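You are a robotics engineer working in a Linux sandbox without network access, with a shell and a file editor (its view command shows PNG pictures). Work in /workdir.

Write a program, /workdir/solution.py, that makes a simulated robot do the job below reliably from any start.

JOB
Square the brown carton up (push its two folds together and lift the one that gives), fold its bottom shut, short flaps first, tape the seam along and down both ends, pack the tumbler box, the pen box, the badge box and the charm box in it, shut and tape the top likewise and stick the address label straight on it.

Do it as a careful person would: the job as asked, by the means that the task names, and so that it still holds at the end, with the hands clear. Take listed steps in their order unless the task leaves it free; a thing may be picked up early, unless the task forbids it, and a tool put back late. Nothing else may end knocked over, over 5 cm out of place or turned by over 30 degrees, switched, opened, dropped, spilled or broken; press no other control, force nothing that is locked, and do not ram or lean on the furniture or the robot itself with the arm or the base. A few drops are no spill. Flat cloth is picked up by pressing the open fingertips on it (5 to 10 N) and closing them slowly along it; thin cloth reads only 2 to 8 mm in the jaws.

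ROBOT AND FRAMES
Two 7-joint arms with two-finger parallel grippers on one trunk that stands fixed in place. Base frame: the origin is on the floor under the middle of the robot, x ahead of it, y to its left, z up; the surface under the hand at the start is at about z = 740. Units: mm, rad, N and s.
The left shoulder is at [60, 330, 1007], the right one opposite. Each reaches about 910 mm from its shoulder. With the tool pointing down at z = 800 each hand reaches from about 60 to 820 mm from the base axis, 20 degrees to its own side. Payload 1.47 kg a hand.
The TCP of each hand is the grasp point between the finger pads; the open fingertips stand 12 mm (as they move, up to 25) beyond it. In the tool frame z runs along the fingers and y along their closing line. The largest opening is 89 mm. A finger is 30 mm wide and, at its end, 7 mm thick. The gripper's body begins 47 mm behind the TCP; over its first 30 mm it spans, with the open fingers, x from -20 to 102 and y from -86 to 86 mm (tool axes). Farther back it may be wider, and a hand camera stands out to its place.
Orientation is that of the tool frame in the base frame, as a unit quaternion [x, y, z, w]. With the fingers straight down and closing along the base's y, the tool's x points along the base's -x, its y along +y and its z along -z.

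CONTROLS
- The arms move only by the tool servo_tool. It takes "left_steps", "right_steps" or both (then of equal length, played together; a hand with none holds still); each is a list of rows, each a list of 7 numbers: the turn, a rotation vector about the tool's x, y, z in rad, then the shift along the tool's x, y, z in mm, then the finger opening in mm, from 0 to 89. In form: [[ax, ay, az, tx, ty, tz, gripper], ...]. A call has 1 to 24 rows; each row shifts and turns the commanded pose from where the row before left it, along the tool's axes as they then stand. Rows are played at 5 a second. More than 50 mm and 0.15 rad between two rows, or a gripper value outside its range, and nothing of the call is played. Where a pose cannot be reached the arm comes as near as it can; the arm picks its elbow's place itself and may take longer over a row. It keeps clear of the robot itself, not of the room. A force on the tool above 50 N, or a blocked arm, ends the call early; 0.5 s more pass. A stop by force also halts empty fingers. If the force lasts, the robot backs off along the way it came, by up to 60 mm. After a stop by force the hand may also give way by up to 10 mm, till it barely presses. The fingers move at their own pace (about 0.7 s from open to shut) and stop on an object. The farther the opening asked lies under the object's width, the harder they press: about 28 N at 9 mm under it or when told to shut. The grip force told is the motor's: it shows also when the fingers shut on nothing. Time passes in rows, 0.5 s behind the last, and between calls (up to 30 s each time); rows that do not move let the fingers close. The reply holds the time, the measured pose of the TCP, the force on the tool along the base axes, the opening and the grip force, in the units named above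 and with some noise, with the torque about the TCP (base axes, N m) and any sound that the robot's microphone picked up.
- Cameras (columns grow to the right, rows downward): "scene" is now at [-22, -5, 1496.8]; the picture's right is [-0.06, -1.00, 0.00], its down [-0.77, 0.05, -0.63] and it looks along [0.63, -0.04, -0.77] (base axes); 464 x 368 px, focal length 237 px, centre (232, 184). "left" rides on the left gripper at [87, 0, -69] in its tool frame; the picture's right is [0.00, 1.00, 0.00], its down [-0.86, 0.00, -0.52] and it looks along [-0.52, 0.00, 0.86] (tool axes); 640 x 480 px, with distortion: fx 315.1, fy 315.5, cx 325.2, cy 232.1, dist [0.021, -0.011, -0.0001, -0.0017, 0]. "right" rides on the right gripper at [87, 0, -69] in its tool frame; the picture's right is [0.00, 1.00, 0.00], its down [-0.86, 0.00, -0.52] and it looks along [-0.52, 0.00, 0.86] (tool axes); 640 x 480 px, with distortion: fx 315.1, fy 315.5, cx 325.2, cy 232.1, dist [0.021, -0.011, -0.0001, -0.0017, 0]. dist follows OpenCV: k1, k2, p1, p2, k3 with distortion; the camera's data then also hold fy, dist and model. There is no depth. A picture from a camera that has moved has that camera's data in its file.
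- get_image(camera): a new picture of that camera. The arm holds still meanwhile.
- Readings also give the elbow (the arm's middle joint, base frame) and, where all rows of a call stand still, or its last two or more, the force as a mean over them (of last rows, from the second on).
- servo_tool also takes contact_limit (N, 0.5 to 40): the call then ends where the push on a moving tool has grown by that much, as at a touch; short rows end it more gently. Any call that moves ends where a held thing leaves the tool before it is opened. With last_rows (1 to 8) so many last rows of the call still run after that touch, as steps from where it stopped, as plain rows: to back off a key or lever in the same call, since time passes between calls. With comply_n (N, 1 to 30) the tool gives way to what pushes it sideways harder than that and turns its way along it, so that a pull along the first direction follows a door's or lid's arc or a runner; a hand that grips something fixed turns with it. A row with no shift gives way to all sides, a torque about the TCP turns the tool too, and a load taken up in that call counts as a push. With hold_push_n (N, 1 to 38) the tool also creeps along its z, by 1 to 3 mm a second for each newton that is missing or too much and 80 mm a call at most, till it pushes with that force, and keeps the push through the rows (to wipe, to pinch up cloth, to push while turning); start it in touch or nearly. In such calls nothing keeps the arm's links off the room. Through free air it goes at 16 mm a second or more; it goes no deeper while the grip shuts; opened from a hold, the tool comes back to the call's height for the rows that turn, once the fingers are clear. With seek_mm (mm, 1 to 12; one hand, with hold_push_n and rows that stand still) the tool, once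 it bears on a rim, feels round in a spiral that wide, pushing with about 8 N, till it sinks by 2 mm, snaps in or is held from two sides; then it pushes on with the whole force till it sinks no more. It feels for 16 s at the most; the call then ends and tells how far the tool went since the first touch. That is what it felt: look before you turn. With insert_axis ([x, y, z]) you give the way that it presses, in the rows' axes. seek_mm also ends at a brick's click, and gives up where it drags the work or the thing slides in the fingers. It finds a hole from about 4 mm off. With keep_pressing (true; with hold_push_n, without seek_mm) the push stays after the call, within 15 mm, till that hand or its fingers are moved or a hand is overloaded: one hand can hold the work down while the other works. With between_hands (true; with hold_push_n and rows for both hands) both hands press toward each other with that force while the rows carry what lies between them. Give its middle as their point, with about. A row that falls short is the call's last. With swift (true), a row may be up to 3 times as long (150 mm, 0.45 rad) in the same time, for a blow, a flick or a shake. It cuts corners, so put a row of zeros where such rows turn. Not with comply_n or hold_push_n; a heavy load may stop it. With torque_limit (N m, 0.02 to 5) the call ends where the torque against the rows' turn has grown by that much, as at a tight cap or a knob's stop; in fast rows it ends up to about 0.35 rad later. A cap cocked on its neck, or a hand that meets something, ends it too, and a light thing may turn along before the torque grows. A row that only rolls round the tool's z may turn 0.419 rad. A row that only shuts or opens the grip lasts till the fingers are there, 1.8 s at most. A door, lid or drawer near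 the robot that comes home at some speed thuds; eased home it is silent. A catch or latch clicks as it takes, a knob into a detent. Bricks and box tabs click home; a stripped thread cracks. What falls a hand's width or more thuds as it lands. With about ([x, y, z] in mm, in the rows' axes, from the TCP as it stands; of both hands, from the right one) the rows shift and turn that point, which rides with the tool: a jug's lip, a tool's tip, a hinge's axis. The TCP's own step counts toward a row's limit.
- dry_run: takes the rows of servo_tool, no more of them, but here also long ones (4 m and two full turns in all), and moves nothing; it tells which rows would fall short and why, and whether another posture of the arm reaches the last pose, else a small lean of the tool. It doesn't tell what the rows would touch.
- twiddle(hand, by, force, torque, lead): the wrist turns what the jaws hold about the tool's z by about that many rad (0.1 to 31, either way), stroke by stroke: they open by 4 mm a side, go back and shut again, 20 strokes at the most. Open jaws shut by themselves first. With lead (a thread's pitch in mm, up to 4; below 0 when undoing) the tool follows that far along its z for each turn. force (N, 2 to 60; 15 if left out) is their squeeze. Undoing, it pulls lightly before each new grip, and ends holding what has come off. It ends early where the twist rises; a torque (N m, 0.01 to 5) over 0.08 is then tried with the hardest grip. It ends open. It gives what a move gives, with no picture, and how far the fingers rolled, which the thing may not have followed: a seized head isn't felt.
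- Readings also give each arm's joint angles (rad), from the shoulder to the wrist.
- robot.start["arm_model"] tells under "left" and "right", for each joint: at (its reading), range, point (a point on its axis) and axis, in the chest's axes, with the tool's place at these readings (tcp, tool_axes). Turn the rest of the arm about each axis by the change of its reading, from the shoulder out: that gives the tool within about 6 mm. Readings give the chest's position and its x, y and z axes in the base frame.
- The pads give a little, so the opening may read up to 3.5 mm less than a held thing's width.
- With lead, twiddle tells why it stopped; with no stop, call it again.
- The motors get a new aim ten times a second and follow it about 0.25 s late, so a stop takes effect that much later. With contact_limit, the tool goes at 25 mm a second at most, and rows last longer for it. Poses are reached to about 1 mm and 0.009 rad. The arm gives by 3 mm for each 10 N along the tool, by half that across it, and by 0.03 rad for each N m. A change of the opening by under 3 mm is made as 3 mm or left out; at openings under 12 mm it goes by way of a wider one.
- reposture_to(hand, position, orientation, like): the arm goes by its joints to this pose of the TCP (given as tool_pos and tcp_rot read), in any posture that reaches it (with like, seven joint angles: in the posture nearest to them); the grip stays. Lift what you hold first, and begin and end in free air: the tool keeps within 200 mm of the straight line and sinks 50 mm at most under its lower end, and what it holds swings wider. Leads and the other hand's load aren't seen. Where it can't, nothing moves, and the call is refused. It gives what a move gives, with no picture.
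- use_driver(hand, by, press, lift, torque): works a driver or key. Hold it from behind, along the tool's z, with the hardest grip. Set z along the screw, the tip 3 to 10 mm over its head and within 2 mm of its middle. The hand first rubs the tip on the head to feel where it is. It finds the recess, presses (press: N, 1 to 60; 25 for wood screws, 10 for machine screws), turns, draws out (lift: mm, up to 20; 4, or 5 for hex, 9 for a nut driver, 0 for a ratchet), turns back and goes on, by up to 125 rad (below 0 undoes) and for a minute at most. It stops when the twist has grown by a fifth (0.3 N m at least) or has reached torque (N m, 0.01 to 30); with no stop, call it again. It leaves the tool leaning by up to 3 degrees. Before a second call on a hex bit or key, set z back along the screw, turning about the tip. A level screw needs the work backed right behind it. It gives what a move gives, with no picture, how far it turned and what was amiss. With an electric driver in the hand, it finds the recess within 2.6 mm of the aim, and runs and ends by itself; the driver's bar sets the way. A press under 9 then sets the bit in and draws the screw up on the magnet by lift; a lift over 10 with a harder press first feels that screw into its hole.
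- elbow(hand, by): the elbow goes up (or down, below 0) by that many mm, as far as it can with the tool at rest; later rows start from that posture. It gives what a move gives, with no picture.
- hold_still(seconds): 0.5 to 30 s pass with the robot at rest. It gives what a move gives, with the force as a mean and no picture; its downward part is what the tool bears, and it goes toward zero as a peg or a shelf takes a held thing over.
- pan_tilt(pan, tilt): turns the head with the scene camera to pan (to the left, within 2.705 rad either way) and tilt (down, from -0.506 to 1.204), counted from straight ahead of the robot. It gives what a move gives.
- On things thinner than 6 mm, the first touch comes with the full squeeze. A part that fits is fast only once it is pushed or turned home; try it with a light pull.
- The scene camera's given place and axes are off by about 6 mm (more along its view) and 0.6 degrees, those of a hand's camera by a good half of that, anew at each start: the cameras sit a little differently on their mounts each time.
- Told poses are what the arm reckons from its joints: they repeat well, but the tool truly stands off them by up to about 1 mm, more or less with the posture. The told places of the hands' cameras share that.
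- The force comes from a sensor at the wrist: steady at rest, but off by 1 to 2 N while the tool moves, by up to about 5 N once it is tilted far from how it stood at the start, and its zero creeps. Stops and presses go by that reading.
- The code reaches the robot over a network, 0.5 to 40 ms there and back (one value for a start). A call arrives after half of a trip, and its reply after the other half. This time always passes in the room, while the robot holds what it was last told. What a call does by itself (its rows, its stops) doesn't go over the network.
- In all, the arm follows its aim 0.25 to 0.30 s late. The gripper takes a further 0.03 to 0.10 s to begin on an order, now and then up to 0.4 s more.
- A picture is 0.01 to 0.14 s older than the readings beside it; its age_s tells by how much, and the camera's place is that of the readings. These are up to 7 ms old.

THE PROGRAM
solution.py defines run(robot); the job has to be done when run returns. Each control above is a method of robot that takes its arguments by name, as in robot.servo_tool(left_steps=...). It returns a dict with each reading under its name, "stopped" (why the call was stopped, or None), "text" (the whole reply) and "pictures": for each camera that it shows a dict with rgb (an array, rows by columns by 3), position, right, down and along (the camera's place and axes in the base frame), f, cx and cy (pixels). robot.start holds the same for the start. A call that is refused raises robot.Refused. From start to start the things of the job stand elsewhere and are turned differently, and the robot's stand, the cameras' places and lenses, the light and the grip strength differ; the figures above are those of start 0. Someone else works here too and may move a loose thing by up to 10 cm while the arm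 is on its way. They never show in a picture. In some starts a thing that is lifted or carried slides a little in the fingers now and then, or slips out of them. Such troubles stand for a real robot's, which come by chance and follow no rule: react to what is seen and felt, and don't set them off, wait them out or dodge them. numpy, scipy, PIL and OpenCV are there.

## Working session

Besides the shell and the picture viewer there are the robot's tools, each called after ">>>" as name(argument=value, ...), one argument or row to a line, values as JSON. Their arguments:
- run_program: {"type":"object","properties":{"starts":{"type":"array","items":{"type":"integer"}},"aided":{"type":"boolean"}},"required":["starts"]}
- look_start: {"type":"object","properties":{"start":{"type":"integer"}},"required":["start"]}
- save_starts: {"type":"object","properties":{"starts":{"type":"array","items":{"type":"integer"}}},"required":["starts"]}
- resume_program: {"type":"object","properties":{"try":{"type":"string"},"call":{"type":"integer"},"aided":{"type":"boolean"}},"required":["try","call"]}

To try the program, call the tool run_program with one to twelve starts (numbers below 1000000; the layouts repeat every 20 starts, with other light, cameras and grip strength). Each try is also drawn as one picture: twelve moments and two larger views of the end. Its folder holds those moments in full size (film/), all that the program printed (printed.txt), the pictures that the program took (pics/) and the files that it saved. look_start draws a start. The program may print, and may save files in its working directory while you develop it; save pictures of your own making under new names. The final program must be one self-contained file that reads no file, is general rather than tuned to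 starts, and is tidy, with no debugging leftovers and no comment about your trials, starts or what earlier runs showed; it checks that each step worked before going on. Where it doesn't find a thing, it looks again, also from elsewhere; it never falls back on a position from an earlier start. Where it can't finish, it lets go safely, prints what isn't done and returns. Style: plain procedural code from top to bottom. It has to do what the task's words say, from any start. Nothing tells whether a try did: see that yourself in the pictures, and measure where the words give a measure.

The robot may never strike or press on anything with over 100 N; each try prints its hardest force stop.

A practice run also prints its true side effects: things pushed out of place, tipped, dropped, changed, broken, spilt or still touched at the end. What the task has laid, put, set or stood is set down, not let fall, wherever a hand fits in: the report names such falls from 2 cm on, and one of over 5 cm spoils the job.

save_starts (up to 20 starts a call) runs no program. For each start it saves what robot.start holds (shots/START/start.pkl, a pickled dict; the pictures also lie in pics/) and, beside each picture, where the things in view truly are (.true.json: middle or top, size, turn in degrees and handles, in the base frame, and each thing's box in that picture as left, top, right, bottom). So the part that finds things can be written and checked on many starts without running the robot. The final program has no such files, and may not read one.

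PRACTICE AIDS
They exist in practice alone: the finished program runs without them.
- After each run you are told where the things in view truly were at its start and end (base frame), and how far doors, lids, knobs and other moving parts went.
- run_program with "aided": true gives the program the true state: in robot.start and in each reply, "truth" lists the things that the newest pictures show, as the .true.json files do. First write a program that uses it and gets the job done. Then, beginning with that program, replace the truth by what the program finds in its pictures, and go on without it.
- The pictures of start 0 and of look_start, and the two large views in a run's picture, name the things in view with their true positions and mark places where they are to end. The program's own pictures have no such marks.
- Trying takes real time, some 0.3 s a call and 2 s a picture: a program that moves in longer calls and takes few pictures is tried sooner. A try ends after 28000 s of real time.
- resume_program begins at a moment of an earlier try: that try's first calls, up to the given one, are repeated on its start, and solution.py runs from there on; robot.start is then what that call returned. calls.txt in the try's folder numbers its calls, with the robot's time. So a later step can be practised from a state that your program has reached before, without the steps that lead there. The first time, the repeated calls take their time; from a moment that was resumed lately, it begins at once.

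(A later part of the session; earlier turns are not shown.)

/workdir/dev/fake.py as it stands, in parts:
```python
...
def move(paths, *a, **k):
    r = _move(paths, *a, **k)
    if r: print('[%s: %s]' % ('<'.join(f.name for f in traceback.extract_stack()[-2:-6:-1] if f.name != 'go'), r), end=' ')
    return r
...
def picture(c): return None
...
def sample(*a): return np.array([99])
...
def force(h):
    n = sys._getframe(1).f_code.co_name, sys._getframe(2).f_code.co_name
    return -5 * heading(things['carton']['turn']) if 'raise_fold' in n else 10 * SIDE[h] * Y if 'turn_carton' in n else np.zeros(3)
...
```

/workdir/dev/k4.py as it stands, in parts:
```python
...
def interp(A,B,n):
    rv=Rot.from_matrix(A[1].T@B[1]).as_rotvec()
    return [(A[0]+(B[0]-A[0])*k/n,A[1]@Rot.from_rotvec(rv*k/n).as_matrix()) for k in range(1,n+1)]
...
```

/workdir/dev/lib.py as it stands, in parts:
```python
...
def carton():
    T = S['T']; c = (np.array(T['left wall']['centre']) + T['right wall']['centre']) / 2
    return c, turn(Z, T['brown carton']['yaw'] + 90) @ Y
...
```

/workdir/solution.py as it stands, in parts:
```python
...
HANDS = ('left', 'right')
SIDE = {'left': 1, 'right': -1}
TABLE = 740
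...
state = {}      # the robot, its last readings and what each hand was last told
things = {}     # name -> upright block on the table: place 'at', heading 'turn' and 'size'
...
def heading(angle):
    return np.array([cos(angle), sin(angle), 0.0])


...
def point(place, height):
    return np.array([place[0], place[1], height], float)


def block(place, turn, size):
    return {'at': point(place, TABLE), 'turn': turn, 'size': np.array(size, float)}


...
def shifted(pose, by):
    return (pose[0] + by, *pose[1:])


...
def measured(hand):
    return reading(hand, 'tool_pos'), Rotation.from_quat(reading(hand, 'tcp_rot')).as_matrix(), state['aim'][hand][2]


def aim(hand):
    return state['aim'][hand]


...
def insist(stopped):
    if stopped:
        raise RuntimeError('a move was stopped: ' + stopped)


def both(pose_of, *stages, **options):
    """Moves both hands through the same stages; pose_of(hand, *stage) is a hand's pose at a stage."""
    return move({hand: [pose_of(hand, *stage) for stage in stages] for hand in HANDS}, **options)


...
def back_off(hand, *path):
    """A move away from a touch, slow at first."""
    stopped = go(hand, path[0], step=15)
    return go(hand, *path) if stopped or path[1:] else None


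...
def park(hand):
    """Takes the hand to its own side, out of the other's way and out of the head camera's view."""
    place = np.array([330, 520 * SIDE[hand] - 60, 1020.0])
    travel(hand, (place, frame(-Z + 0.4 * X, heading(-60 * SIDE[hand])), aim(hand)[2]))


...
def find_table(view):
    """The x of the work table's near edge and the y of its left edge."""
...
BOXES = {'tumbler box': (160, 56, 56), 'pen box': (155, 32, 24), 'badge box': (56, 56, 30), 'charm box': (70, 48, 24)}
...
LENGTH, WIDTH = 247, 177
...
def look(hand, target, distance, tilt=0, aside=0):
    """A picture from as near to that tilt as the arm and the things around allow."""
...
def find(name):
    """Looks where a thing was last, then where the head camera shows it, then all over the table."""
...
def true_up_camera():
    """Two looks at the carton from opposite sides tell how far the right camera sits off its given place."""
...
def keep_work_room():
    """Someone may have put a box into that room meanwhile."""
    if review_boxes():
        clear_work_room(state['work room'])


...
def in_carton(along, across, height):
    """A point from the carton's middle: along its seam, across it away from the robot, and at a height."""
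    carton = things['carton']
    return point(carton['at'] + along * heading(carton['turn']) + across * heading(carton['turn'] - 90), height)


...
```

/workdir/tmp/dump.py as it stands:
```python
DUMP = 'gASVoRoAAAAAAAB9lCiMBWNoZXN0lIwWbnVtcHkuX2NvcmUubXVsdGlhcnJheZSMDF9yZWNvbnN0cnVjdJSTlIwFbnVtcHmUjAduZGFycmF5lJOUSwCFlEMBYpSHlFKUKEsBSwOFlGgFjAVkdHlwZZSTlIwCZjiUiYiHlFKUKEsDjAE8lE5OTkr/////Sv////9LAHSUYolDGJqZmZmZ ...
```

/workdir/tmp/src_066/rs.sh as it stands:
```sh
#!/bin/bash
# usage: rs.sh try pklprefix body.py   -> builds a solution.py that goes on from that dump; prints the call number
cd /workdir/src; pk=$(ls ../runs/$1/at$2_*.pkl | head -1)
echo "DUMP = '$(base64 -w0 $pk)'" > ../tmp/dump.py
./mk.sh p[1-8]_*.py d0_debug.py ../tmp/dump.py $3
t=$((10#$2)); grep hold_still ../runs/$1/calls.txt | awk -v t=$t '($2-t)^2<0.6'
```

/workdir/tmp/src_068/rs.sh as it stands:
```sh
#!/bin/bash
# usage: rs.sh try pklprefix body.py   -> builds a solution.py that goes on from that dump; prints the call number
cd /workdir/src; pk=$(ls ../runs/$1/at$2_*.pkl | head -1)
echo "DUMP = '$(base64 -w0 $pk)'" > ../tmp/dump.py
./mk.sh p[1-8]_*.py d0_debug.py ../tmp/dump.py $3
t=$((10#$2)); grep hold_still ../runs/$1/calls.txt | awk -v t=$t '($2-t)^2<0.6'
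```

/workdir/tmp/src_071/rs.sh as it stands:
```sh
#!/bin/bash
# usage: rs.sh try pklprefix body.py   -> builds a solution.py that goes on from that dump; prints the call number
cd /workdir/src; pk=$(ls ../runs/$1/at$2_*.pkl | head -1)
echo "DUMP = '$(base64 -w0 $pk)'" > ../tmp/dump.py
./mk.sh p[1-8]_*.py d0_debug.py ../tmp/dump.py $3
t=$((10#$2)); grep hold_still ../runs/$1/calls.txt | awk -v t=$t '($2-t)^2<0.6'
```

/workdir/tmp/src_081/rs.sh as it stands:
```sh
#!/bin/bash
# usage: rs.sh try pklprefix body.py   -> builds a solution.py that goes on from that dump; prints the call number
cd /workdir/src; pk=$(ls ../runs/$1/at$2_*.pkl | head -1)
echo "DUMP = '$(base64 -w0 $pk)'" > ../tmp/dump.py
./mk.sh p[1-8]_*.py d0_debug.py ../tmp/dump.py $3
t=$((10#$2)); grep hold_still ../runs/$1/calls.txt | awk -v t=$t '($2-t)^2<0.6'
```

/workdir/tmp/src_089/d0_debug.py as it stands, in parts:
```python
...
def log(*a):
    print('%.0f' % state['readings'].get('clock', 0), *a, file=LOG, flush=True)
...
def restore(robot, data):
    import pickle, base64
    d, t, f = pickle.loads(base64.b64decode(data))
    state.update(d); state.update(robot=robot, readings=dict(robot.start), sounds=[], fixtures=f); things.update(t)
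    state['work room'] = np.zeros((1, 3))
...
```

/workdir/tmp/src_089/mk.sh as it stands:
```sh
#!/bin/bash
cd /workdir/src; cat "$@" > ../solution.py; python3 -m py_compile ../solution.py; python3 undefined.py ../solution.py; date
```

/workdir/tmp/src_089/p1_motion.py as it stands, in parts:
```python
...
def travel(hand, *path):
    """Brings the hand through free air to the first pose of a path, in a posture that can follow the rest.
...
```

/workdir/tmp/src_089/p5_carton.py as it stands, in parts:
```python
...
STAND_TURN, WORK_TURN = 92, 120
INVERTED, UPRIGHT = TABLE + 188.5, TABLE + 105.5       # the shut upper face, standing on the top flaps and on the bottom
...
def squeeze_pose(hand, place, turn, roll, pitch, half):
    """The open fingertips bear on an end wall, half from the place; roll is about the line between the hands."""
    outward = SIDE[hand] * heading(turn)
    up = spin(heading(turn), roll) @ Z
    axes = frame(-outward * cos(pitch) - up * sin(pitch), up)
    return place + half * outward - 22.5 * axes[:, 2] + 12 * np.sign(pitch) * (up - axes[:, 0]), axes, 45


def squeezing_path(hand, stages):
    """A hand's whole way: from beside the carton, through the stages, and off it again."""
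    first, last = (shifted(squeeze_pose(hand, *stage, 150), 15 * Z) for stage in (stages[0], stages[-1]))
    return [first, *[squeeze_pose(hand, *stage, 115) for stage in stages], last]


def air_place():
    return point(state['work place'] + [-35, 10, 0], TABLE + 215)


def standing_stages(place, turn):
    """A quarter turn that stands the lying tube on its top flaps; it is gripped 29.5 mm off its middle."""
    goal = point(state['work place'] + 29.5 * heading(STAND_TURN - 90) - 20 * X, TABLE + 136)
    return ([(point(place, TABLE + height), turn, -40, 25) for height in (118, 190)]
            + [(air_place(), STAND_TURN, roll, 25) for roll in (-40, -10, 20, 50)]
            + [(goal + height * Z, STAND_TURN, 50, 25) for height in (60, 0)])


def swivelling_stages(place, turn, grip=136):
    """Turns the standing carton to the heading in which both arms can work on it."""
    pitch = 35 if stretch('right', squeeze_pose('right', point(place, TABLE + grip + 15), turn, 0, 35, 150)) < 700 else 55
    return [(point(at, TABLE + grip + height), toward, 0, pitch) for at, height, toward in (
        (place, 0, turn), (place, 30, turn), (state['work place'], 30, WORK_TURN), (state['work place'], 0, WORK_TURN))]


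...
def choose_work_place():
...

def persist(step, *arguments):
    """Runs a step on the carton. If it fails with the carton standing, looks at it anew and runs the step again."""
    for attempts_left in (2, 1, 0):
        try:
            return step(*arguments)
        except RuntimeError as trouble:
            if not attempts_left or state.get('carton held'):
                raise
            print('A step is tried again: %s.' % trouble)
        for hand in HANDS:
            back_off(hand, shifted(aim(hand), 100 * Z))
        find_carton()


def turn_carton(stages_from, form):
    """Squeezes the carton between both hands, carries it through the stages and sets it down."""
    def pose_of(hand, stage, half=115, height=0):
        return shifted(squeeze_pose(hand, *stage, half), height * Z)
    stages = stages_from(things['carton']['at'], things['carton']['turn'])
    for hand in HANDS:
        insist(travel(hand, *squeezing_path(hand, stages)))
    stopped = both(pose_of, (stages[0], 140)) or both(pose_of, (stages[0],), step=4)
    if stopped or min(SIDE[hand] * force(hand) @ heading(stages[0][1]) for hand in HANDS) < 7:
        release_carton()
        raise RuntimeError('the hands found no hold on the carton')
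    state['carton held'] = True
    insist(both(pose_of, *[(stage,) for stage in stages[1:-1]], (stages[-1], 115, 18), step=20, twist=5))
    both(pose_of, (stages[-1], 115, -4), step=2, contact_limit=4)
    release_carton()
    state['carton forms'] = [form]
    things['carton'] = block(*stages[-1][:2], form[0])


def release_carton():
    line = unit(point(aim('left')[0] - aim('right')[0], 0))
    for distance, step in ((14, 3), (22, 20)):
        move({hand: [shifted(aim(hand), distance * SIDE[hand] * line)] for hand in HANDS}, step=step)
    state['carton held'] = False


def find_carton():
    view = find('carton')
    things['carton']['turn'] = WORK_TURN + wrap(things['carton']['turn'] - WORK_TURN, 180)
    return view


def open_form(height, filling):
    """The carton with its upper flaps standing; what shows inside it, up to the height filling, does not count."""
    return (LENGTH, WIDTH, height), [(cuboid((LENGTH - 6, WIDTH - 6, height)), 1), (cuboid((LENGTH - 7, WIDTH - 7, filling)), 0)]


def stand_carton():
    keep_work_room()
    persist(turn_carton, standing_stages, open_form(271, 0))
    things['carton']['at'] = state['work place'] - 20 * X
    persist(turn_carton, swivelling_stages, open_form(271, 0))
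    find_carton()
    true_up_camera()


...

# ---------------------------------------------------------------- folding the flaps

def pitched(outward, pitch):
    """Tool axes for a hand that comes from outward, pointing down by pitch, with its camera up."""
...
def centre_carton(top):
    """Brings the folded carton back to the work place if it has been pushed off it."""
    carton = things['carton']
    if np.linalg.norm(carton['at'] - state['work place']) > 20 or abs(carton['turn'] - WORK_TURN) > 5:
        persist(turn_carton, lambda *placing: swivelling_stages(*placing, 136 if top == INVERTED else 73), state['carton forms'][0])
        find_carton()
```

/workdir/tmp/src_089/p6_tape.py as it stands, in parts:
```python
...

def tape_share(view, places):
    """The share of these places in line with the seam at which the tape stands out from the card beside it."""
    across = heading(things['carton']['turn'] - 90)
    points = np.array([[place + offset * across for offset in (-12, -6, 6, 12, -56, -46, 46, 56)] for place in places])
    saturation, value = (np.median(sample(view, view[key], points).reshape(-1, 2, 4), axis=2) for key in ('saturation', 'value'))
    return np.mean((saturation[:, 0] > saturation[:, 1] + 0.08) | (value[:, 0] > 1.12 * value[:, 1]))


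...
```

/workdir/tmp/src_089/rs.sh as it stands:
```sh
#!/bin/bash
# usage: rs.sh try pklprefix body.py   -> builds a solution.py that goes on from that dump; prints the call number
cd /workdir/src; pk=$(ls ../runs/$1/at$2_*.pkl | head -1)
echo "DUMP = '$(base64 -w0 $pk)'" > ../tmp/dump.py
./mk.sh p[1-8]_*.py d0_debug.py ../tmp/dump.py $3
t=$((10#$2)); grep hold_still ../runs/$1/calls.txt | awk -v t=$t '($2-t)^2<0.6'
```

View /workdir/tmp/m.png

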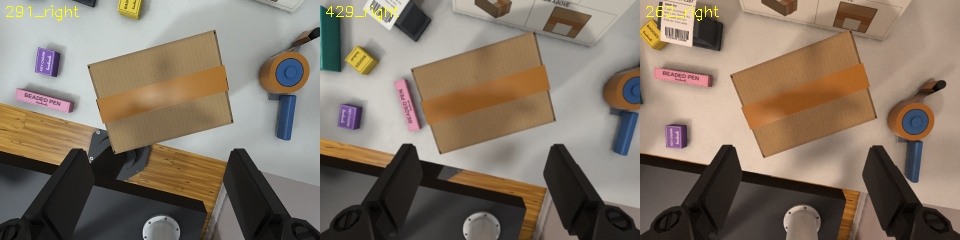

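```bash
cd /workdir; python3 - <<'E'
p='src/p5_carton.py'; s=open(p).read()
def rep(a,b):
    global s
    assert s.count(a)==1,a
    s=s.replace(a,b)
rep('''def standing_stages(place, turn):
    """A quarter turn that stands the lying tube on its top flaps; it is gripped 29.5 mm off its middle."""
    goal = point(state['work place'] + 29.5 * heading(STAND_TURN - 90) - 20 * X, TABLE + 136)
''','''def standing_stages(place, turn, grip=136):
    """A quarter turn that brings the near end of the lying carton on top; it is gripped 29.5 mm above its middle."""
    goal = point(state['work place'] + 29.5 * heading(STAND_TURN - 90) - 20 * X, TABLE + grip)
''')
rep(s[s.index('def persist('):s.index('def turn_carton(')],'''def step_back(trouble):
    """Takes the hands off the carton after a step has failed, unless they still hold it."""
    if state.get('carton held'):
        raise trouble
    print('A step is tried again: %s.' % trouble)
    for hand in HANDS:
        back_off(hand, shifted(aim(hand), 100 * Z))


def persist(step, *arguments):
    """Runs a step on the carton. If it fails with the carton standing, looks at it anew and runs the step again."""
    for _ in range(2):
        try:
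            return step(*arguments)
        except RuntimeError as trouble:
            step_back(trouble)
        find_carton()
    return step(*arguments)


def squeezes(turn):
    """How hard each hand is pushed back along the carton."""
    return [SIDE[hand] * force(hand) @ heading(turn) for hand in HANDS]


''')
rep('''min(SIDE[hand] * force(hand) @ heading(stages[0][1]) for hand in HANDS) < 7:''','''min(squeezes(stages[0][1])) < 7:''')
rep('''    insist(both(pose_of, *[(stage,) for stage in stages[1:-1]], (stages[-1], 115, 18), step=20, twist=5))
''','''    stopped = both(pose_of, *[(stage,) for stage in stages[1:-2]], step=20, twist=5)
    if not stopped and np.mean(squeezes(stages[-3][1])) < 4:
        release_carton()
        raise RuntimeError('the carton slipped out of the hands')
    insist(stopped or both(pose_of, (stages[-2],), (stages[-1], 115, 18), step=20, twist=5))
''')
rep(s[s.index('def stand_carton('):s.index('\n\n# ---------------------------------------------------------------- folding')],'''def stand_on_end(form, beyond=0):
    """Stands the lying carton on its far end, at the work place; it is gripped that far beyond its middle."""
    grip = form[0][2] / 2 - beyond
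    persist(turn_carton, lambda place, turn: standing_stages(place + beyond * heading(turn - 90), turn, grip), form)
    things['carton']['at'] = state['work place'] - 20 * X
    persist(turn_carton, lambda place, turn: swivelling_stages(place, turn, grip), form)


def stand_carton():
    keep_work_room()
    stand_on_end(open_form(271, 0))
    find_carton()
    true_up_camera()


def upper_face(view):
    """What the carton shows from above: its shady inside, its taped bottom or a plain wall."""
    places = np.array([[in_carton(along, across, INVERTED) for along in range(-100, 101, 10)] for across in range(-60, 61, 10)])
    if np.median(sample(view, view['value'], places)) < 0.58:
        return 'inside'
    return 'bottom' if tape_share(view, places[len(places) // 2]) > 0.75 else 'wall'


def side_of_bottom():
    """1 if the bottom of the lying carton faces away from the robot, else -1; told by the tape on its right end."""
    tails = {side: [in_carton(-LENGTH / 2, side * across, TABLE + WIDTH / 2) for across in range(54, 83, 4)] for side in (1, -1)}
    view = look('right', in_carton(-LENGTH / 2, 0, TABLE + 130), 260, 45, 85)
    return max(tails, key=lambda side: tape_share(view, tails[side], Z))


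def flip_carton(face='bottom'):
    """Turns the carton onto its taped bottom. After a slip it is turned on from however it has come to lie."""
    form = open_form(188, 60)
    state['carton forms'] = [form]
    for _ in range(5):
        keep_work_room()
        try:
            if face == 'bottom':
                turn_carton(flipping_stages, form)
            else:
                stand_on_end(form, 21 * side_of_bottom())
        except RuntimeError as trouble:
            step_back(trouble)
        face = upper_face(find_carton())
        if face == 'inside':
            return centre_carton(UPRIGHT)
    raise RuntimeError('the carton could not be turned over')
''')
open(p,'w').write(s)
p='src/p6_tape.py'; s=open(p).read()
rep('''def tape_share(view, places):''','''def tape_share(view, places, across=None):''')
rep('''    across = heading(things['carton']['turn'] - 90)
    points = np.array([[place + offset''','''    across = heading(things['carton']['turn'] - 90) if across is None else across
    points = np.array([[place + offset''')
rep("The share of these places in line with the seam at which","The share of these places in line with the seam at which")
open(p,'w').write(s)
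E
cat > tmp/body_side.py <<'E'

def recover(tag):
    state['carton forms'] = [open_form(188, 60)]
    face = upper_face(find_carton()); print(tag, 'face', face, things['carton']['at'], things['carton']['turn']); log('FACE', face)
    if face == 'inside': centre_carton(UPRIGHT)
    else: flip_carton(face)
    print(tag, 'done', state['readings']['clock'], things['carton']['at'], things['carton']['turn'], state['work place'])
_sob, _uf = side_of_bottom, upper_face
def side_of_bottom():
    r = _sob(); print('side of bottom', r); return r
def upper_face(v):
    r = _uf(v); print('upper face', r); return r
_sq = squeezes
def squeezes(t):
    r = _sq(t); print('squeezes', np.round(r, 1)); return r
def run(robot):
    restore(robot, DUMP)
    state['aim'] = {h: (None, None, 45) for h in HANDS}
    state['aim'] = {h: measured(h) for h in HANDS}
    state['camera_error'] = {h: np.zeros(3) for h in HANDS}; state['tints'] = {c: [] for c in state['tints']}
    state['chest'] = np.array(robot.start['chest position'], float)
    things.clear()
    for n, p, t in (('tumbler box', (556, 203), -163), ('pen box', (615, 22), -1), ('badge box', (474, 50), 110), ('charm box', (748, 191), -9)):
        things[n] = dict(block(p, t, BOXES[n]), form=0, clear=True)
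    things['label block'] = block((800, 75), 0, (117, 104, 92)); things['gun'] = block((620, -590), 0, (310, 126, 60)); state['gun home'] = things['gun']
    things['carton'] = block((540, -208), 117, (LENGTH, WIDTH, 188))
    try:
        move({h: [shifted(aim(h), -70 * Z)] for h in HANDS}, step=15)
        release_carton()
        for h in HANDS: back_off(h, shifted(aim(h), 100 * Z))
        for h in HANDS: park(h)
        near, left = state['table'] = find_table(picture('scene'))
        state['fixtures'] = [block((near + 660 + step / 2, left - 620), 0, (400 - step, 460, 45 + 1.4 * step)) for step in range(0, 170, 32)]
        state['fixtures'].append(block((500, left - 1365), 0, (2000, 200, 1000)))
        find('gun'); state['gun home'] = things['gun']
        choose_work_place()
        recover('A')
        form = open_form(188, 60)
        # lay it down with the opening away from the robot
        def lay_away(place, turn):
            wp = state['work place']
            return ([(point(place, TABLE + h), turn, 0, 35) for h in (73, 150)] + [(air_place(), 100, r, p) for r, p in ((0, 35), (20, 28), (40, 22), (60, 22))]
                    + [(point(wp, TABLE + h), 105, 60, 22) for h in (150, 125)])
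        turn_carton(lay_away, form)
        for h in HANDS: back_off(h, shifted(aim(h), 100 * Z))
        recover('B')
        def lay_near(place, turn):
            wp = state['work place']
            return ([(point(place, TABLE + h), turn, 0, 35) for h in (73, 150)] + [(air_place(), 100, r, p) for r, p in ((0, 35), (-20, 28), (-40, 22), (-60, 22))]
                    + [(point(wp + 60 * X, TABLE + h), 105, -60, 22) for h in (150, 125)])
        turn_carton(lay_near, form)
        for h in HANDS: back_off(h, shifted(aim(h), 100 * Z))
        recover('C')
    except Exception as e:
        print(traceback.format_exc()[-900:])
E
cd src; ./mk.sh p[1-8]_*.py; python3 undefined.py ../solution.py x; awk 'length>140' ../solution.py; cp ../solution.py ../tmp/solution_next.py; ./rs.sh 082_start312 0482 ../tmp/body_side.py; python3 -m py_compile ../solution.py; cat > ../dev/all2.sh <<'E'
E
grep -n "solution" ../dev/fake.py | head
```

```text
unused ['run']
undefined Spy line 2159
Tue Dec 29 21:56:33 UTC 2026
224 482.1 s hold_still
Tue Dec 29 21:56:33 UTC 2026
```

>>> resume_program(
  try="089_start1054",
  call=237,
)

```text
start 1054: the program ran to its end; ended at 661 s after 56 calls; force stops 0; side effects: none; picture: runs/091_start1054/film.png
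truly, at the start (base frame, mm): brown carton middle [606.0, -194.0, 742.0], turned -78.0 degrees; tumbler box middle [556.0, 203.0, 768.0], turned -163.0 degrees; brown carton inside top [562.0, -203.0, 828.0], turned -78.0 degrees; pen box middle [615.0, 22.0, 752.0], turned -1.0 degrees; badge box middle [474.0, 50.0, 755.0], turned 110.0 degrees; charm box middle [748.0, 191.0, 752.0], turned -9.0 degrees; address label middle [800.0, 75.0, 830.0], turned -90.0 degrees; brown carton front bottom flap middle [514.0, -214.0, 742.0], turned to 0.0 degrees (shut 90.0, open 0.0); brown carton left bottom flap middle [510.0, -178.0, 749.0], turned to 0.0 degrees (shut 90.0, open 0.0); brown carton back bottom flap middle [549.0, -380.0, 752.0], turned to 0.0 degrees (shut 90.0, open 0.0); brown carton left wall middle [599.0, -160.0, 749.0], turned to 2.0 degrees (shut 90.0, open 0.0); brown carton back wall middle [641.0, -361.0, 752.0], turned to 178.0 degrees (shut 90.0, open 0.0); brown carton left top flap middle [687.0, -141.0, 749.0], turned to 0.0 degrees (shut 90.0, open 0.0); brown carton front top flap middle [698.0, -175.0, 742.0], turned to 0.0 degrees (shut 90.0, open 0.0); brown carton back top flap middle [733.0, -341.0, 752.0], turned to 0.0 degrees (shut 90.0, open 0.0); label block middle [800.0, 75.0, 785.0], turned -90.0 degrees
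truly, at the end (base frame, mm): brown carton middle [599.0, -189.0, 792.0], turned -61.0 degrees; tumbler box middle [556.0, 203.0, 768.0], turned -163.0 degrees; brown carton inside top [523.0, -230.0, 748.0], turned -61.0 degrees; pen box middle [615.0, 22.0, 752.0], turned -1.0 degrees; badge box middle [474.0, 50.0, 755.0], turned 110.0 degrees; charm box middle [748.0, 191.0, 752.0], turned -9.0 degrees; address label middle [800.0, 75.0, 830.0], turned -90.0 degrees; brown carton left top flap middle [465.0, -125.0, 882.0], turned to -0.1 degrees (shut 90.0, open 0.0); brown carton left wall middle [465.0, -125.0, 792.0], turned to 89.1 degrees (shut 90.0, open 0.0); brown carton left bottom flap middle [486.0, -162.0, 746.0], turned to 89.8 degrees (shut 90.0, open 0.0); brown carton back top flap middle [449.0, -274.0, 886.0], turned to 1.0 degrees (shut 90.0, open 0.0); brown carton front top flap middle [599.0, -189.0, 886.0], turned to 0.1 degrees (shut 90.0, open 0.0); brown carton back wall middle [448.0, -274.0, 792.0], turned to 90.9 degrees (shut 90.0, open 0.0); brown carton front bottom flap middle [562.0, -209.0, 742.0], turned to 90.1 degrees (shut 90.0, open 0.0); brown carton back bottom flap middle [486.0, -253.0, 742.0], turned to 90.1 degrees (shut 90.0, open 0.0); brown carton right bottom flap middle [561.0, -301.0, 746.0], turned to 89.8 degrees (shut 90.0, open 0.0)
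truly, parts that move: brown carton front bottom flap turns from 90 (shut) to 0 (open) degrees: 0 at the start, 0 to 90.1 on the way, 90.1 at the end; brown carton left bottom flap turns from 90 (shut) to 0 (open) degrees: 0 at the start, 0 to 89.9 on the way, 89.8 at the end; brown carton back bottom flap turns from 90 (shut) to 0 (open) degrees: 0 at the start, 0 to 90.2 on the way, 90.1 at the end; brown carton left wall turns from 90 (shut) to 0 (open) degrees: 2 at the start, 2 to 89.4 on the way, 89.1 at the end; brown carton back wall turns from 90 (shut) to 0 (open) degrees: 178 at the start, 90.6 to 178 on the way, 90.9 at the end; brown carton left top flap turns from 90 (shut) to 0 (open) degrees: 0 at the start, -0.1 to 0 on the way, -0.1 at the end; brown carton front top flap turns from 90 (shut) to 0 (open) degrees: 0 at the start, 0 to 0.1 on the way, 0.1 at the end; brown carton back top flap turns from 90 (shut) to 0 (open) degrees: 0 at the start, 0 to 1.3 on the way, 1 at the end
upper face inside
A face inside [ 615.  -179.5  740. ] 115.25496836392463
squeezes [14.8 14.3]
squeezes [14.1 14.5]
A done 583.0 [ 522.9 -234.7  740. ] 119.47164540927302 [ 520. -230.  740.]
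Traceback (most recent call last):
  File "solution.py", line 2268, in run
    turn_carton(lay_away, form)
    ~~~~~~~~~~~^^^^^^^^^^^^^^^^
  File "solution.py", line 2172, in wrapped
    try: r = f(*a, **k)
             ~^^^^^^^^^
  File "solution.py", line 1398, in turn_carton
    insist(travel(hand, *squeezing_path(hand, stages)))
    ~~~~~~^^^^^^^^^^^^^^^^^^^^^^^^^^^^^^^^^^^^^^^^^^^^^
  File "solution.py", line 327, in insist
    raise RuntimeError('a move was stopped: ' + stopped)
RuntimeError: a move was stopped: the right arm fell short
```

```bash
cd /workdir; cp tmp/solution_089.py solution.py; grep -v "^[0-9]* \(SPOT.* box\|   -> tape\)" runs/091_start1054/log.txt | cut -c1-190 | tail -70
```

```text
513 run<<module> l [484 -95 910] F[-8.5 22.7 -2.6] w70.4 r [ 598 -321  958] F[  9.5 -23.    0.8] w48.4  
515 RESUMED ['left', 'right'] stopped in row 5 (left hand): the held thing left the tool; the comman [-2.8  7.3 -1.5] [ 3.8 -7.5  0. ]
516 RESUMED ['left', 'right'] stopped in row 1 (right hand): the held thing left the tool; the comma [-1.6  4.2 -0.1] [ 2.9 -4.6 -0.7]
518 release_carton<run l [478 -85 902] F[-4.2  9.6  0. ] w48.7 r [ 603 -331  950] F[ 5.5 -9.7  0.4] w46.8  STOP the left arm fell short
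518    joints [[1.91, 0.92, -1.18, 2.45, 3.06, 1.41, -3.06], [-1.18, 1.11, 1.25, 1.52, 0.09, 1.39, -2.88]] [array([476.6, -83.3, 852.2]), array([ 603.4, -333.4,  916.6])] 71]
518 release_carton<run l [478 -85 902] F[-4.2  9.6  0. ] w48.7 r [ 603 -331  950] F[ 5.5 -9.7  0.4] w46.8  STOP the left arm fell short
518    joints [[1.91, 0.92, -1.18, 2.45, 3.06, 1.41, -3.06], [-1.18, 1.11, 1.25, 1.52, 0.09, 1.39, -2.88]] [array([476.6, -83.3, 852.2]), array([ 603.4, -333.4,  916.6])] 71]
518 release_carton<run l [478 -85 902] F[-4.2  9.6  0. ] w48.7 r [ 603 -331  950] F[ 5.5 -9.7  0.4] w46.8  STOP the left arm fell short
518    joints [[1.91, 0.92, -1.18, 2.45, 3.06, 1.41, -3.06], [-1.18, 1.11, 1.25, 1.52, 0.09, 1.39, -2.88]] [array([476.6, -83.3, 852.2]), array([ 603.4, -333.4,  916.6])] 71]
519 RESUMED ['left', 'right'] stopped in row 2 (left hand): the held thing left the tool; the comman [0.5 0.3 0.1] [ 0.9 -0.1 -0.7]
520 release_carton<run l [468 -66 903] F[0.6 0.4 0. ] w44.0 r [ 613 -353  916] F[ 0.1 -0.4 -0.5] w44.3  
520 release_carton<run l [468 -66 903] F[0.6 0.4 0. ] w44.0 r [ 613 -353  916] F[ 0.1 -0.4 -0.5] w44.3  
522 back_off<run l [ 468  -66 1003] F[ 0.5  0.1 -0.1] w44.0  
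524 back_off<run r [ 614 -353 1016] F[ 0.2 -0.4 -1. ] w44.3  
527 travel<park l [ 329  460 1020] F[1.  0.1 0.5] w44.0  
534 change_posture<change_posture r [ 331 -580 1020] F[ 0.3 -0.3  0. ] w44.3  
534 POSTURE right [-1.1  1.1  1.3  1.3  0.1  1.5 -2.8] [-1.  -0.1  0.   2.  -2.8 -1.   0.9] 
540 change_posture<change_posture r [ 573 -568 1032] F[ 0.6 -0.3 -0.5] w88.7  
540 POSTURE right [-1.  -0.1  0.   2.  -2.8 -1.   0.9] [-0.3  0.  -0.1  2.   0.   0.7 -0. ] 
540 SPOT v02 gun [ 627.1 -605.7] 11.4 form 0 clear 
540 == choose_work_place
547 travel<look r [ 490 -221 1139] F[ 0.4 -0.2 -1. ] w88.7  
547 SPOT v03 carton [ 612.7 -179.1] 115.4 form 0 UNCLEAR 
549 travel<look r [ 562 -194 1140] F[ 0.3  0.1 -0.2] w88.7  
549 SPOT v04 carton [ 615.  -179.5] 115.3 form 0 clear 
549 FACE inside
549 == centre_carton 845.5
549 == turn_carton
553 travel<turn_carton l [540 -24 850] F[ 0.2 -0.2 -0.1] w44.0  
560 travel<turn_carton r [ 687 -337  851] F[ 0.9 -0.4 -1.7] w45.3  
562 turn_carton<persist l [546 -32 836] F[0.5 0.2 0.1] w44.0 r [ 684 -327  835] F[ 0.8 -0.2 -1. ] w45.3  
564 turn_carton<persist l [555 -46 836] F[-7.9 12.6  4. ] w45.0 r [ 677 -316  837] F[  7.6 -12.2  -1.4] w45.6  
565 turn_carton<persist l [555 -46 863] F[-6.5 12.5 -1.2] w45.0 r [ 677 -316  867] F[  7.6 -12.4  -1.2] w45.6  
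567 turn_carton<persist l [ 450 -102  851] F[-6.4 13.  -0.9] w45.0 r [ 592 -361  857] F[  7.5 -13.1  -0.9] w45.6  
570 turn_carton<persist l [ 450 -103  836] F[-0.6  1.9  0.8] w44.3 r [ 594 -363  841] F[ 1.9 -1.9  0. ] w45.0  STOP stopped in row 11 (left hand): the force on the tool changed by as much as
572 release_carton<turn_carton l [443 -91 837] F[0.7 0.  0. ] w44.0 r [ 599 -374  841] F[ 0.3 -0.2 -0.8] w45.0  
573 release_carton<turn_carton l [433 -71 836] F[ 0.6  0.1 -0.1] w44.0 r [ 610 -394  841] F[ 0.5  0.1 -0.7] w45.0  
574 change_posture<change_posture l [ 433  -71 1028] F[0.6 0.2 0. ] w44.0  
579 change_posture<change_posture l [ 330  460 1021] F[0.7 0.4 0.3] w44.0  
579 POSTURE left [ 2.   0.7 -1.3  2.2  1.7  0.6 -1.5] [ 0.5 -1.3 -0.7  2.7 -0.7  1.3 -0.9] 
583 travel<look r [ 469 -240 1140] F[ 0.3 -0.2 -0.6] w88.7  
583 SPOT v05 carton [ 522.9 -234.7] 119.5 form 0 clear 
583 == turn_carton
589 change_posture<change_posture l [437 -80 843] F[0.8 0.4 0.2] w44.0  
589 POSTURE left [ 0.5 -1.3 -0.7  2.7 -0.7  1.3 -0.9] [ 1.3  0.3 -0.5  2.3  2.5  0.5 -2.6] 
606 change_posture<change_posture r [ 455 -360 1230] F[ 0.4  0.1 -0.8] w45.3  STOP the right arm fell short
606    joints [[0.12, 0.6, -0.96, 0.48, 0.7, 2.69, 3.07]] [array([ 609.1, -387.3,  843.1])] 71]
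606 POSTURE right [-0.1 -0.5  0.3  2.2  0.2  1.1 -0.2] [ 0.1  0.6 -1.   0.5  0.7  2.7  3.1] the right arm fell short
624 change_posture<change_posture r [ 455 -360 1230] F[ 0.3 -0.1 -0.8] w45.3  STOP the right arm fell short
624    joints [[0.12, 0.59, -0.91, 0.5, 0.67, 2.67, 3.08]] [array([ 609.1, -387.3,  843.1])] 71]
624 POSTURE right [ 0.1  0.6 -1.   0.5  0.7  2.7  3.1] [ 0.1  0.6 -0.9  0.5  0.7  2.7  3.1] the right arm fell short
643 change_posture<change_posture r [ 455 -361 1230] F[ 0.5 -0.2 -1. ] w45.3  STOP the right arm fell short
643    joints [[0.13, 0.56, -0.84, 0.54, 0.6, 2.64, 3.08]] [array([ 609.1, -387.3,  843.1])] 71]
643 POSTURE right [ 0.1  0.6 -0.9  0.5  0.7  2.7  3.1] [ 0.1  0.6 -0.8  0.5  0.6  2.6  3.1] the right arm fell short
661 change_posture<change_posture r [ 455 -359 1230] F[ 0.3  0.1 -1. ] w45.3  STOP the right arm fell short
661    joints [[0.13, 0.61, -1.0, 0.48, 0.72, 2.69, 3.06]] [array([ 609.1, -387.3,  843.1])] 71]
661 POSTURE right [ 0.1  0.6 -0.8  0.5  0.6  2.6  3.1] [ 0.1  0.6 -1.   0.5  0.7  2.7  3.1] the right arm fell short
661 RAISED turn_carton RuntimeError('a move was stopped: the right arm fell short') 
```

```bash
cd /workdir; python3 - <<'E'
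s=open('tmp/body_side.py').read()
a=s.index("        form = open_form(188, 60)\n        # lay"); b=s.index("    except Exception as e:")
s=s[:a]+'''        def lay(rolls, height):
            def pose_of(hand, stage, half=115): return squeeze_pose(hand, *stage, half)
            pitch = lambda r: np.interp(r, [0, 40, 140, 180], [35, 20, -20, -35])
            c = things['carton']
            stages = [(point(c['at'], TABLE + h), c['turn'], rolls[0], pitch(rolls[0])) for h in (height, 166)] + [(air_place(), 100, r, pitch(r)) for r in rolls]
            stages.append((point(state['work place'] + [20, 20, 0], TABLE + 165), 105, 90, 0))
            for hand in HANDS: insist(travel(hand, *squeezing_path(hand, stages)))
            both(pose_of, (stages[0], 140)); both(pose_of, (stages[0],), step=4)
            print('lay', both(pose_of, *[(s,) for s in stages[1:]], step=20, twist=5))
            release_carton()
            for h in HANDS: back_off(h, shifted(aim(h), 100 * Z))
        lay(list(range(0, 91, 10)), 73)
        recover('B')
        lay(list(range(180, 89, -10)), 88)
        recover('C')
'''+s[b:]
open('tmp/body_side.py','w').write(s)
E
grep -n "exec\|import\|open(" dev/fake.py | head -8; cd src; ./rs.sh 082_start312 0482 ../tmp/body_side.py; (cd ..; bash dev/all.sh > tmp/all.txt 2>&1 &)
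```

```text
1:exec(open('world.py').read())
2:import copy, traceback
undefined Spy line 2159
224 482.1 s hold_still
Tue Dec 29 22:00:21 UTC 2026
```

>>> resume_program(
  try="089_start1054",
  call=237,
)

```text
start 1054: the program ran to its end; ended at 1573 s after 353 calls; force stops 0; side effects: none; picture: runs/092_start1054/film.png
truly, at the start (base frame, mm): brown carton middle [606.0, -194.0, 742.0], turned -78.0 degrees; tumbler box middle [556.0, 203.0, 768.0], turned -163.0 degrees; brown carton inside top [562.0, -203.0, 828.0], turned -78.0 degrees; pen box middle [615.0, 22.0, 752.0], turned -1.0 degrees; badge box middle [474.0, 50.0, 755.0], turned 110.0 degrees; charm box middle [748.0, 191.0, 752.0], turned -9.0 degrees; address label middle [800.0, 75.0, 830.0], turned -90.0 degrees; brown carton front bottom flap middle [514.0, -214.0, 742.0], turned to 0.0 degrees (shut 90.0, open 0.0); brown carton left bottom flap middle [510.0, -178.0, 749.0], turned to 0.0 degrees (shut 90.0, open 0.0); brown carton back bottom flap middle [549.0, -380.0, 752.0], turned to 0.0 degrees (shut 90.0, open 0.0); brown carton left wall middle [599.0, -160.0, 749.0], turned to 2.0 degrees (shut 90.0, open 0.0); brown carton back wall middle [641.0, -361.0, 752.0], turned to 178.0 degrees (shut 90.0, open 0.0); brown carton left top flap middle [687.0, -141.0, 749.0], turned to 0.0 degrees (shut 90.0, open 0.0); brown carton front top flap middle [698.0, -175.0, 742.0], turned to 0.0 degrees (shut 90.0, open 0.0); brown carton back top flap middle [733.0, -341.0, 752.0], turned to 0.0 degrees (shut 90.0, open 0.0); label block middle [800.0, 75.0, 785.0], turned -90.0 degrees
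truly, at the end (base frame, mm): brown carton middle [592.0, -181.0, 742.0], turned -60.0 degrees; tumbler box middle [556.0, 203.0, 768.0], turned -163.0 degrees; brown carton inside top [554.0, -204.0, 828.0], turned -60.0 degrees; pen box middle [615.0, 22.0, 752.0], turned -1.0 degrees; badge box middle [474.0, 50.0, 755.0], turned 110.0 degrees; charm box middle [748.0, 191.0, 752.0], turned -9.0 degrees; address label middle [800.0, 75.0, 830.0], turned -90.0 degrees; brown carton back wall middle [593.0, -183.0, 915.0], turned to 90.7 degrees (shut 90.0, open 0.0); brown carton back top flap middle [675.0, -136.0, 915.0], turned to 1.2 degrees (shut 90.0, open 0.0); brown carton back bottom flap middle [549.0, -208.0, 872.0], turned to 90.0 degrees (shut 90.0, open 0.0); brown carton left bottom flap middle [513.0, -137.0, 828.0], turned to 89.7 degrees (shut 90.0, open 0.0); brown carton left wall middle [532.0, -77.0, 829.0], turned to 89.3 degrees (shut 90.0, open 0.0); brown carton right wall middle [654.0, -288.0, 829.0], turned to 89.3 degrees (shut 90.0, open 0.0); brown carton left top flap middle [610.0, -32.0, 829.0], turned to 0.1 degrees (shut 90.0, open 0.0); brown carton right top flap middle [731.0, -242.0, 828.0], turned to 1.2 degrees (shut 90.0, open 0.0); brown carton front bottom flap middle [549.0, -207.0, 785.0], turned to 90.0 degrees (shut 90.0, open 0.0)
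truly, parts that move: brown carton front bottom flap turns from 90 (shut) to 0 (open) degrees: 0 at the start, 0 to 90.1 on the way, 90 at the end; brown carton left bottom flap turns from 90 (shut) to 0 (open) degrees: 0 at the start, 0 to 89.9 on the way, 89.7 at the end; brown carton back bottom flap turns from 90 (shut) to 0 (open) degrees: 0 at the start, 0 to 90.2 on the way, 90 at the end; brown carton left wall turns from 90 (shut) to 0 (open) degrees: 2 at the start, 2 to 89.4 on the way, 89.3 at the end; brown carton back wall turns from 90 (shut) to 0 (open) degrees: 178 at the start, 90.6 to 178 on the way, 90.7 at the end; brown carton left top flap turns from 90 (shut) to 0 (open) degrees: 0 at the start, 0 to 0.1 on the way, 0.1 at the end; brown carton front top flap turns from 90 (shut) to 0 (open) degrees: 0 at the start, 0 to 1.1 on the way, 1.1 at the end; brown carton back top flap turns from 90 (shut) to 0 (open) degrees: 0 at the start, 0 to 1.3 on the way, 1.2 at the end
upper face inside
A face inside [ 590.  -184.2  740. ] 113.70382913185762
squeezes [14.8 15.9]
squeezes [15.9 16.3]
A done 582.1 [ 524.  -224.8  740. ] 120.07028489135513 [ 520. -220.  740.]
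lay None
upper face wall
B face wall [ 561.2 -195.2  740. ] 106.2869619367035
side of bottom -1
squeezes [14.2 14.6]
squeezes [19.1 18.8]
squeezes [20.4 18.4]
squeezes [18.7 18.6]
upper face bottom
squeezes [20.1 18.8]
squeezes [16.6 16.8]
upper face wall
side of bottom 1
A step is tried again: a move was stopped: the right arm fell short.
A step is tried again: a move was stopped: the right arm fell short.
A step is tried again: a move was stopped: the right arm fell short.
upper face wall
side of bottom 1
A step is tried again: a move was stopped: the right arm fell short.
A step is tried again: a move was stopped: the right arm fell short.
A step is tried again: a move was stopped: the right arm fell short.
upper face wall
side of bottom 1
A step is tried again: a move was stopped: the right arm fell short.
A step is tried again: a move was stopped: the right arm fell short.
A step is tried again: a move was stopped: the right arm fell short.
upper face wall
Traceback (most recent call last):
  File "solution.py", line 2274, in run
    recover('B')
    ~~~~~~~^^^^^
  File "solution.py", line 2230, in recover
    else: flip_carton(face)
          ~~~~~~~~~~~^^^^^^
  File "solution.py", line 2172, in wrapped
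    try: r = f(*a, **k)
             ~^^^^^^^^^
  File "solution.py", line 1479, in flip_carton
    raise RuntimeError('the carton could not be turned over')
RuntimeError: the carton could not be turned over
```

```bash
cd /workdir; cp tmp/solution_089.py solution.py; grep -v "^[0-9]* \(SPOT.* box\|release_carton\|POSTURE\|change_post\|back_off\|travel<look\)" runs/092_start1054/log.txt | cut -c1-170 | awk '$1>583' | tail -75; cat tmp/all.txt
```

```text
1024    -> tape_share 0.0
1024 == turn_carton
1048    joints [[0.08, 0.68, -1.09, 0.62, 1.44, 2.61, 3.06]] [array([ 732.1, -305.4,  881.1])] 71]
1067    joints [[0.08, 0.65, -1.01, 0.63, 1.36, 2.58, 3.06]] [array([ 732.1, -305.4,  881.1])] 71]
1086    joints [[0.07, 0.65, -0.99, 0.63, 1.35, 2.57, 3.06]] [array([ 732.1, -305.4,  881.1])] 71]
1104    joints [[0.07, 0.65, -0.99, 0.62, 1.35, 2.58, 3.06]] [array([ 732.1, -305.4,  881.1])] 71]
1104 RAISED turn_carton RuntimeError('a move was stopped: the right arm fell short') 
1107    joints [[0.11, 0.71, -1.24, 0.62, 1.56, 2.65, 3.06]] [array([ 517.1, -297.7, 1329.6])] 71]
1108    joints [[0.11, 0.7, -1.24, 0.62, 1.56, 2.65, 3.06]] [array([ 517.1, -297.7, 1329.6])] 71]
1111 travel<park l [ 333  462 1019] F[ 1.7  0.9 -0.8] w45.3  
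1117 SPOT v19 carton [ 628.5 -163.1] 121.4 form 0 clear 
1117 == turn_carton
1122 travel<turn_carton l [550  -6 881] F[ 1.1  0.5 -0.6] w45.3  
1139    joints [[0.08, 0.65, -1.0, 0.63, 1.36, 2.58, 3.06]] [array([ 732.1, -305.4,  881.1])] 71]
1157    joints [[0.07, 0.66, -1.02, 0.61, 1.39, 2.59, 3.07]] [array([ 732.1, -305.4,  881.1])] 71]
1175    joints [[0.07, 0.66, -1.01, 0.62, 1.38, 2.59, 3.06]] [array([ 732.1, -305.4,  881.1])] 71]
1194    joints [[0.08, 0.66, -1.04, 0.62, 1.4, 2.59, 3.06]] [array([ 732.1, -305.4,  881.1])] 71]
1194 RAISED turn_carton RuntimeError('a move was stopped: the right arm fell short') 
1196    joints [[0.11, 0.71, -1.24, 0.61, 1.57, 2.65, 3.06]] [array([ 518.1, -297.7, 1330. ])] 71]
1197    joints [[0.1, 0.71, -1.23, 0.6, 1.58, 2.65, 3.07]] [array([ 518.1, -297.7, 1330. ])] 71]
1201 travel<park l [ 333  461 1020] F[ 1.   0.6 -0.3] w45.3  
1206 SPOT v20 carton [ 628.4 -163. ] 121.0 form 0 clear 
1206 == turn_carton
1210 travel<turn_carton l [550  -6 882] F[ 0.9  0.5 -0.8] w45.3  
1227    joints [[-0.03, 0.62, -0.71, 0.57, 1.17, 2.52, 3.06]] [array([ 731. , -306. ,  881.1])] 71]
1245    joints [[0.09, 0.72, -1.19, 0.59, 1.54, 2.63, 3.06]] [array([ 731. , -306. ,  881.1])] 71]
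1264    joints [[0.08, 0.72, -1.2, 0.59, 1.56, 2.64, 3.06]] [array([ 731. , -306. ,  881.1])] 71]
1283    joints [[0.08, 0.72, -1.19, 0.59, 1.55, 2.63, 3.07]] [array([ 731. , -306. ,  881.1])] 71]
1283 RAISED turn_carton RuntimeError('a move was stopped: the right arm fell short') 
1285    joints [[0.07, 0.72, -1.18, 0.57, 1.56, 2.63, 3.08]] [array([ 522.4, -299.6, 1328. ])] 71]
1286    joints [[0.11, 0.7, -1.21, 0.63, 1.52, 2.62, 3.05]] [array([ 522.4, -299.6, 1328. ])] 71]
1290 travel<park l [ 333  462 1020] F[ 1.   0.8 -0.2] w45.3  
1295 SPOT v21 carton [ 629.1 -162.6] 120.7 form 0 clear 
1295 == tape_share
1295    -> tape_share 0.0
1300 travel<park r [ 330 -579 1019] F[ 0.8 -0.8 -0.5] w88.3  
1305 == tape_share
1305    -> tape_share 0.0
1305 == tape_share
1305    -> tape_share 0.0
1305 == turn_carton
1328    joints [[0.06, 0.7, -1.1, 0.58, 1.48, 2.61, 3.06]] [array([ 730.8, -306.3,  881.1])] 71]
1347    joints [[0.09, 0.72, -1.21, 0.6, 1.56, 2.63, 3.07]] [array([ 730.8, -306.3,  881.1])] 71]
1366    joints [[0.1, 0.72, -1.24, 0.6, 1.58, 2.64, 3.06]] [array([ 730.8, -306.3,  881.1])] 71]
1384    joints [[0.09, 0.72, -1.21, 0.6, 1.55, 2.63, 3.06]] [array([ 730.8, -306.3,  881.1])] 71]
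1384 RAISED turn_carton RuntimeError('a move was stopped: the right arm fell short') 
1387    joints [[0.09, 0.71, -1.2, 0.6, 1.56, 2.63, 3.06]] [array([ 522.1, -300.2, 1328.1])] 71]
1388    joints [[0.09, 0.71, -1.2, 0.6, 1.55, 2.63, 3.06]] [array([ 522.1, -300.2, 1328.1])] 71]
1391 travel<park l [ 329  459 1021] F[1.3 1.  0.1] w45.0  
1396 SPOT v24 carton [ 629.1 -163.3] 121.0 form 0 clear 
1396 == turn_carton
1400 travel<turn_carton l [551  -6 881] F[ 0.8  0.6 -0.8] w45.0  
1417    joints [[-0.0, 0.64, -0.82, 0.56, 1.24, 2.54, 3.05]] [array([ 731.7, -306.3,  881.1])] 71]
1435    joints [[-0.0, 0.66, -0.86, 0.55, 1.29, 2.56, 3.06]] [array([ 731.7, -306.3,  881.1])] 71]
1454    joints [[0.08, 0.72, -1.19, 0.59, 1.55, 2.63, 3.06]] [array([ 731.7, -306.3,  881.1])] 71]
1472    joints [[0.1, 0.72, -1.24, 0.61, 1.57, 2.64, 3.05]] [array([ 731.7, -306.3,  881.1])] 71]
1472 RAISED turn_carton RuntimeError('a move was stopped: the right arm fell short') 
1476    joints [[0.1, 0.72, -1.24, 0.6, 1.58, 2.64, 3.06]] [array([ 522.6, -301.1, 1328.2])] 71]
1476    joints [[0.09, 0.71, -1.23, 0.6, 1.58, 2.64, 3.06]] [array([ 522.6, -301.1, 1328.2])] 71]
1480 travel<park l [ 329  459 1021] F[0.8 1.2 0.1] w45.0  
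1485 SPOT v25 carton [ 628.4 -162.5] 121.4 form 0 clear 
1485 == turn_carton
1489 travel<turn_carton l [550  -6 881] F[ 0.8  0.8 -0.2] w45.0  
1506    joints [[0.09, 0.66, -1.05, 0.64, 1.39, 2.59, 3.04]] [array([ 732. , -304.9,  881.1])] 71]
1524    joints [[0.09, 0.65, -1.02, 0.64, 1.36, 2.58, 3.05]] [array([ 732. , -304.9,  881.1])] 71]
1542    joints [[0.08, 0.66, -1.03, 0.62, 1.39, 2.59, 3.06]] [array([ 732. , -304.9,  881.1])] 71]
1560    joints [[0.07, 0.65, -1.0, 0.62, 1.36, 2.58, 3.06]] [array([ 732. , -304.9,  881.1])] 71]
1560 RAISED turn_carton RuntimeError('a move was stopped: the right arm fell short') 
1563    joints [[0.11, 0.71, -1.24, 0.62, 1.57, 2.65, 3.06]] [array([ 517.3, -298.3, 1329.5])] 71]
1564    joints [[0.1, 0.71, -1.23, 0.61, 1.57, 2.66, 3.07]] [array([ 517.3, -298.3, 1329.5])] 71]
1567 travel<park l [ 329  459 1021] F[ 0.9  0.6 -0.5] w45.0  
1573 SPOT v26 carton [ 628.3 -162. ] 121.8 form 0 clear 
1573 == tape_share
1573    -> tape_share 0.0
1573 RAISED flip_carton RuntimeError('the carton could not be turned over') 
0: drag r:bad l:cha Pl Pl Pr Pr Pr Pl Pr Pl Pr Pr Pr Pl Stopped: 'NoneType' object is not subscriptable. 
1: Pl drag l:pen Pl Pr Pl Pr Pr Pl Pr Pr Pr Stopped: 'NoneType' object is not subscriptable. 
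2: Pl Pl Pr Pr Pl Pl Pl Pr Pr Pr Pl Stopped: 'NoneType' object is not subscriptable. 
3: Pr drag l:pen Pl Pl Pr Pl Pl Pr Pl Pr Pr Pr Stopped: 'NoneType' object is not subscriptable. 
4: Pl Pr Pl Pr Pl Pr Pl Pr Pr Pr Stopped: 'NoneType' object is not subscriptable. 
5: drag Pr Pr Pl Pr Pl Pl Pl Pr Pr Pr Pl Stopped: 'NoneType' object is not subscriptable. 
6: l:pen Pl Pl Pl Pr [travel<fold_long_flaps<persist: right fell short] Pr Pl Pl Pr Pr Pr Stopped: 'NoneType' object is not subscriptable. 
7: Pl Pl Pl Pr Pl Pr Pr Pr Stopped: 'NoneType' object is not subscriptable. 
8: l:pen Pl Pr Pl Pl Pl Pr Pr Pr Stopped: 'NoneType' object is not subscriptable. 
9: Pr Pl Pr Pl Pr Pl Pr Pl Pr Pr Pr Pl Stopped: 'NoneType' object is not subscriptable. 
10: l:pen Pl Pl Pr Pl Pl Pr Pl Pl Pr Pr Pr Pl Stopped: 'NoneType' object is not subscriptable. 
11: drag Pl Pr Pl Pr Pl Pl Pr Pl Pr Pr Pr Pl Stopped: 'NoneType' object is not subscriptable. 
12: Pr r:cha Pr Pr Pl Pr Pl Pl Pr Pl Pr Pr Pr Pl Stopped: 'NoneType' object is not subscriptable. 
13: l:tum r:pen Pl Pr Pr Pr Pl Pl Pr Pr Pr Pl Stopped: 'NoneType' object is not subscriptable. 
14: Pl drag l:pen Pr Pl Pl Pr [cp<cp<travel: right fell short] Pr Pl Pr Pr Pr Pl Stopped: 'NoneType' object is not subscriptable. 
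15: drag r:pen Pl Pl Pr Pr Pr Pr Pl Pl Pr Pr Pr Pl Stopped: 'NoneType' object is not subscriptable. 
16: l:bad Pr Pl Pr Pl Pl Pr Pr Pr Stopped: 'NoneType' object is not subscriptable. 
17: [cp<cp<travel: left fell short] Pl Pl Pr Pr Pl Pr Pl Pr Pr Pr Pl Stopped: 'NoneType' object is not subscriptable. 
18: drag l:pen Pr Pl Pr Pl Pl Pr Pr Pl Pl Pr Pr Pr Stopped: 'NoneType' object is not subscriptable. 
19: Pl Pr Pr [cp<cp<travel: right fell short] Pr Pl Pr Pr Pr Stopped: 'NoneType' object is not subscriptable. 
```

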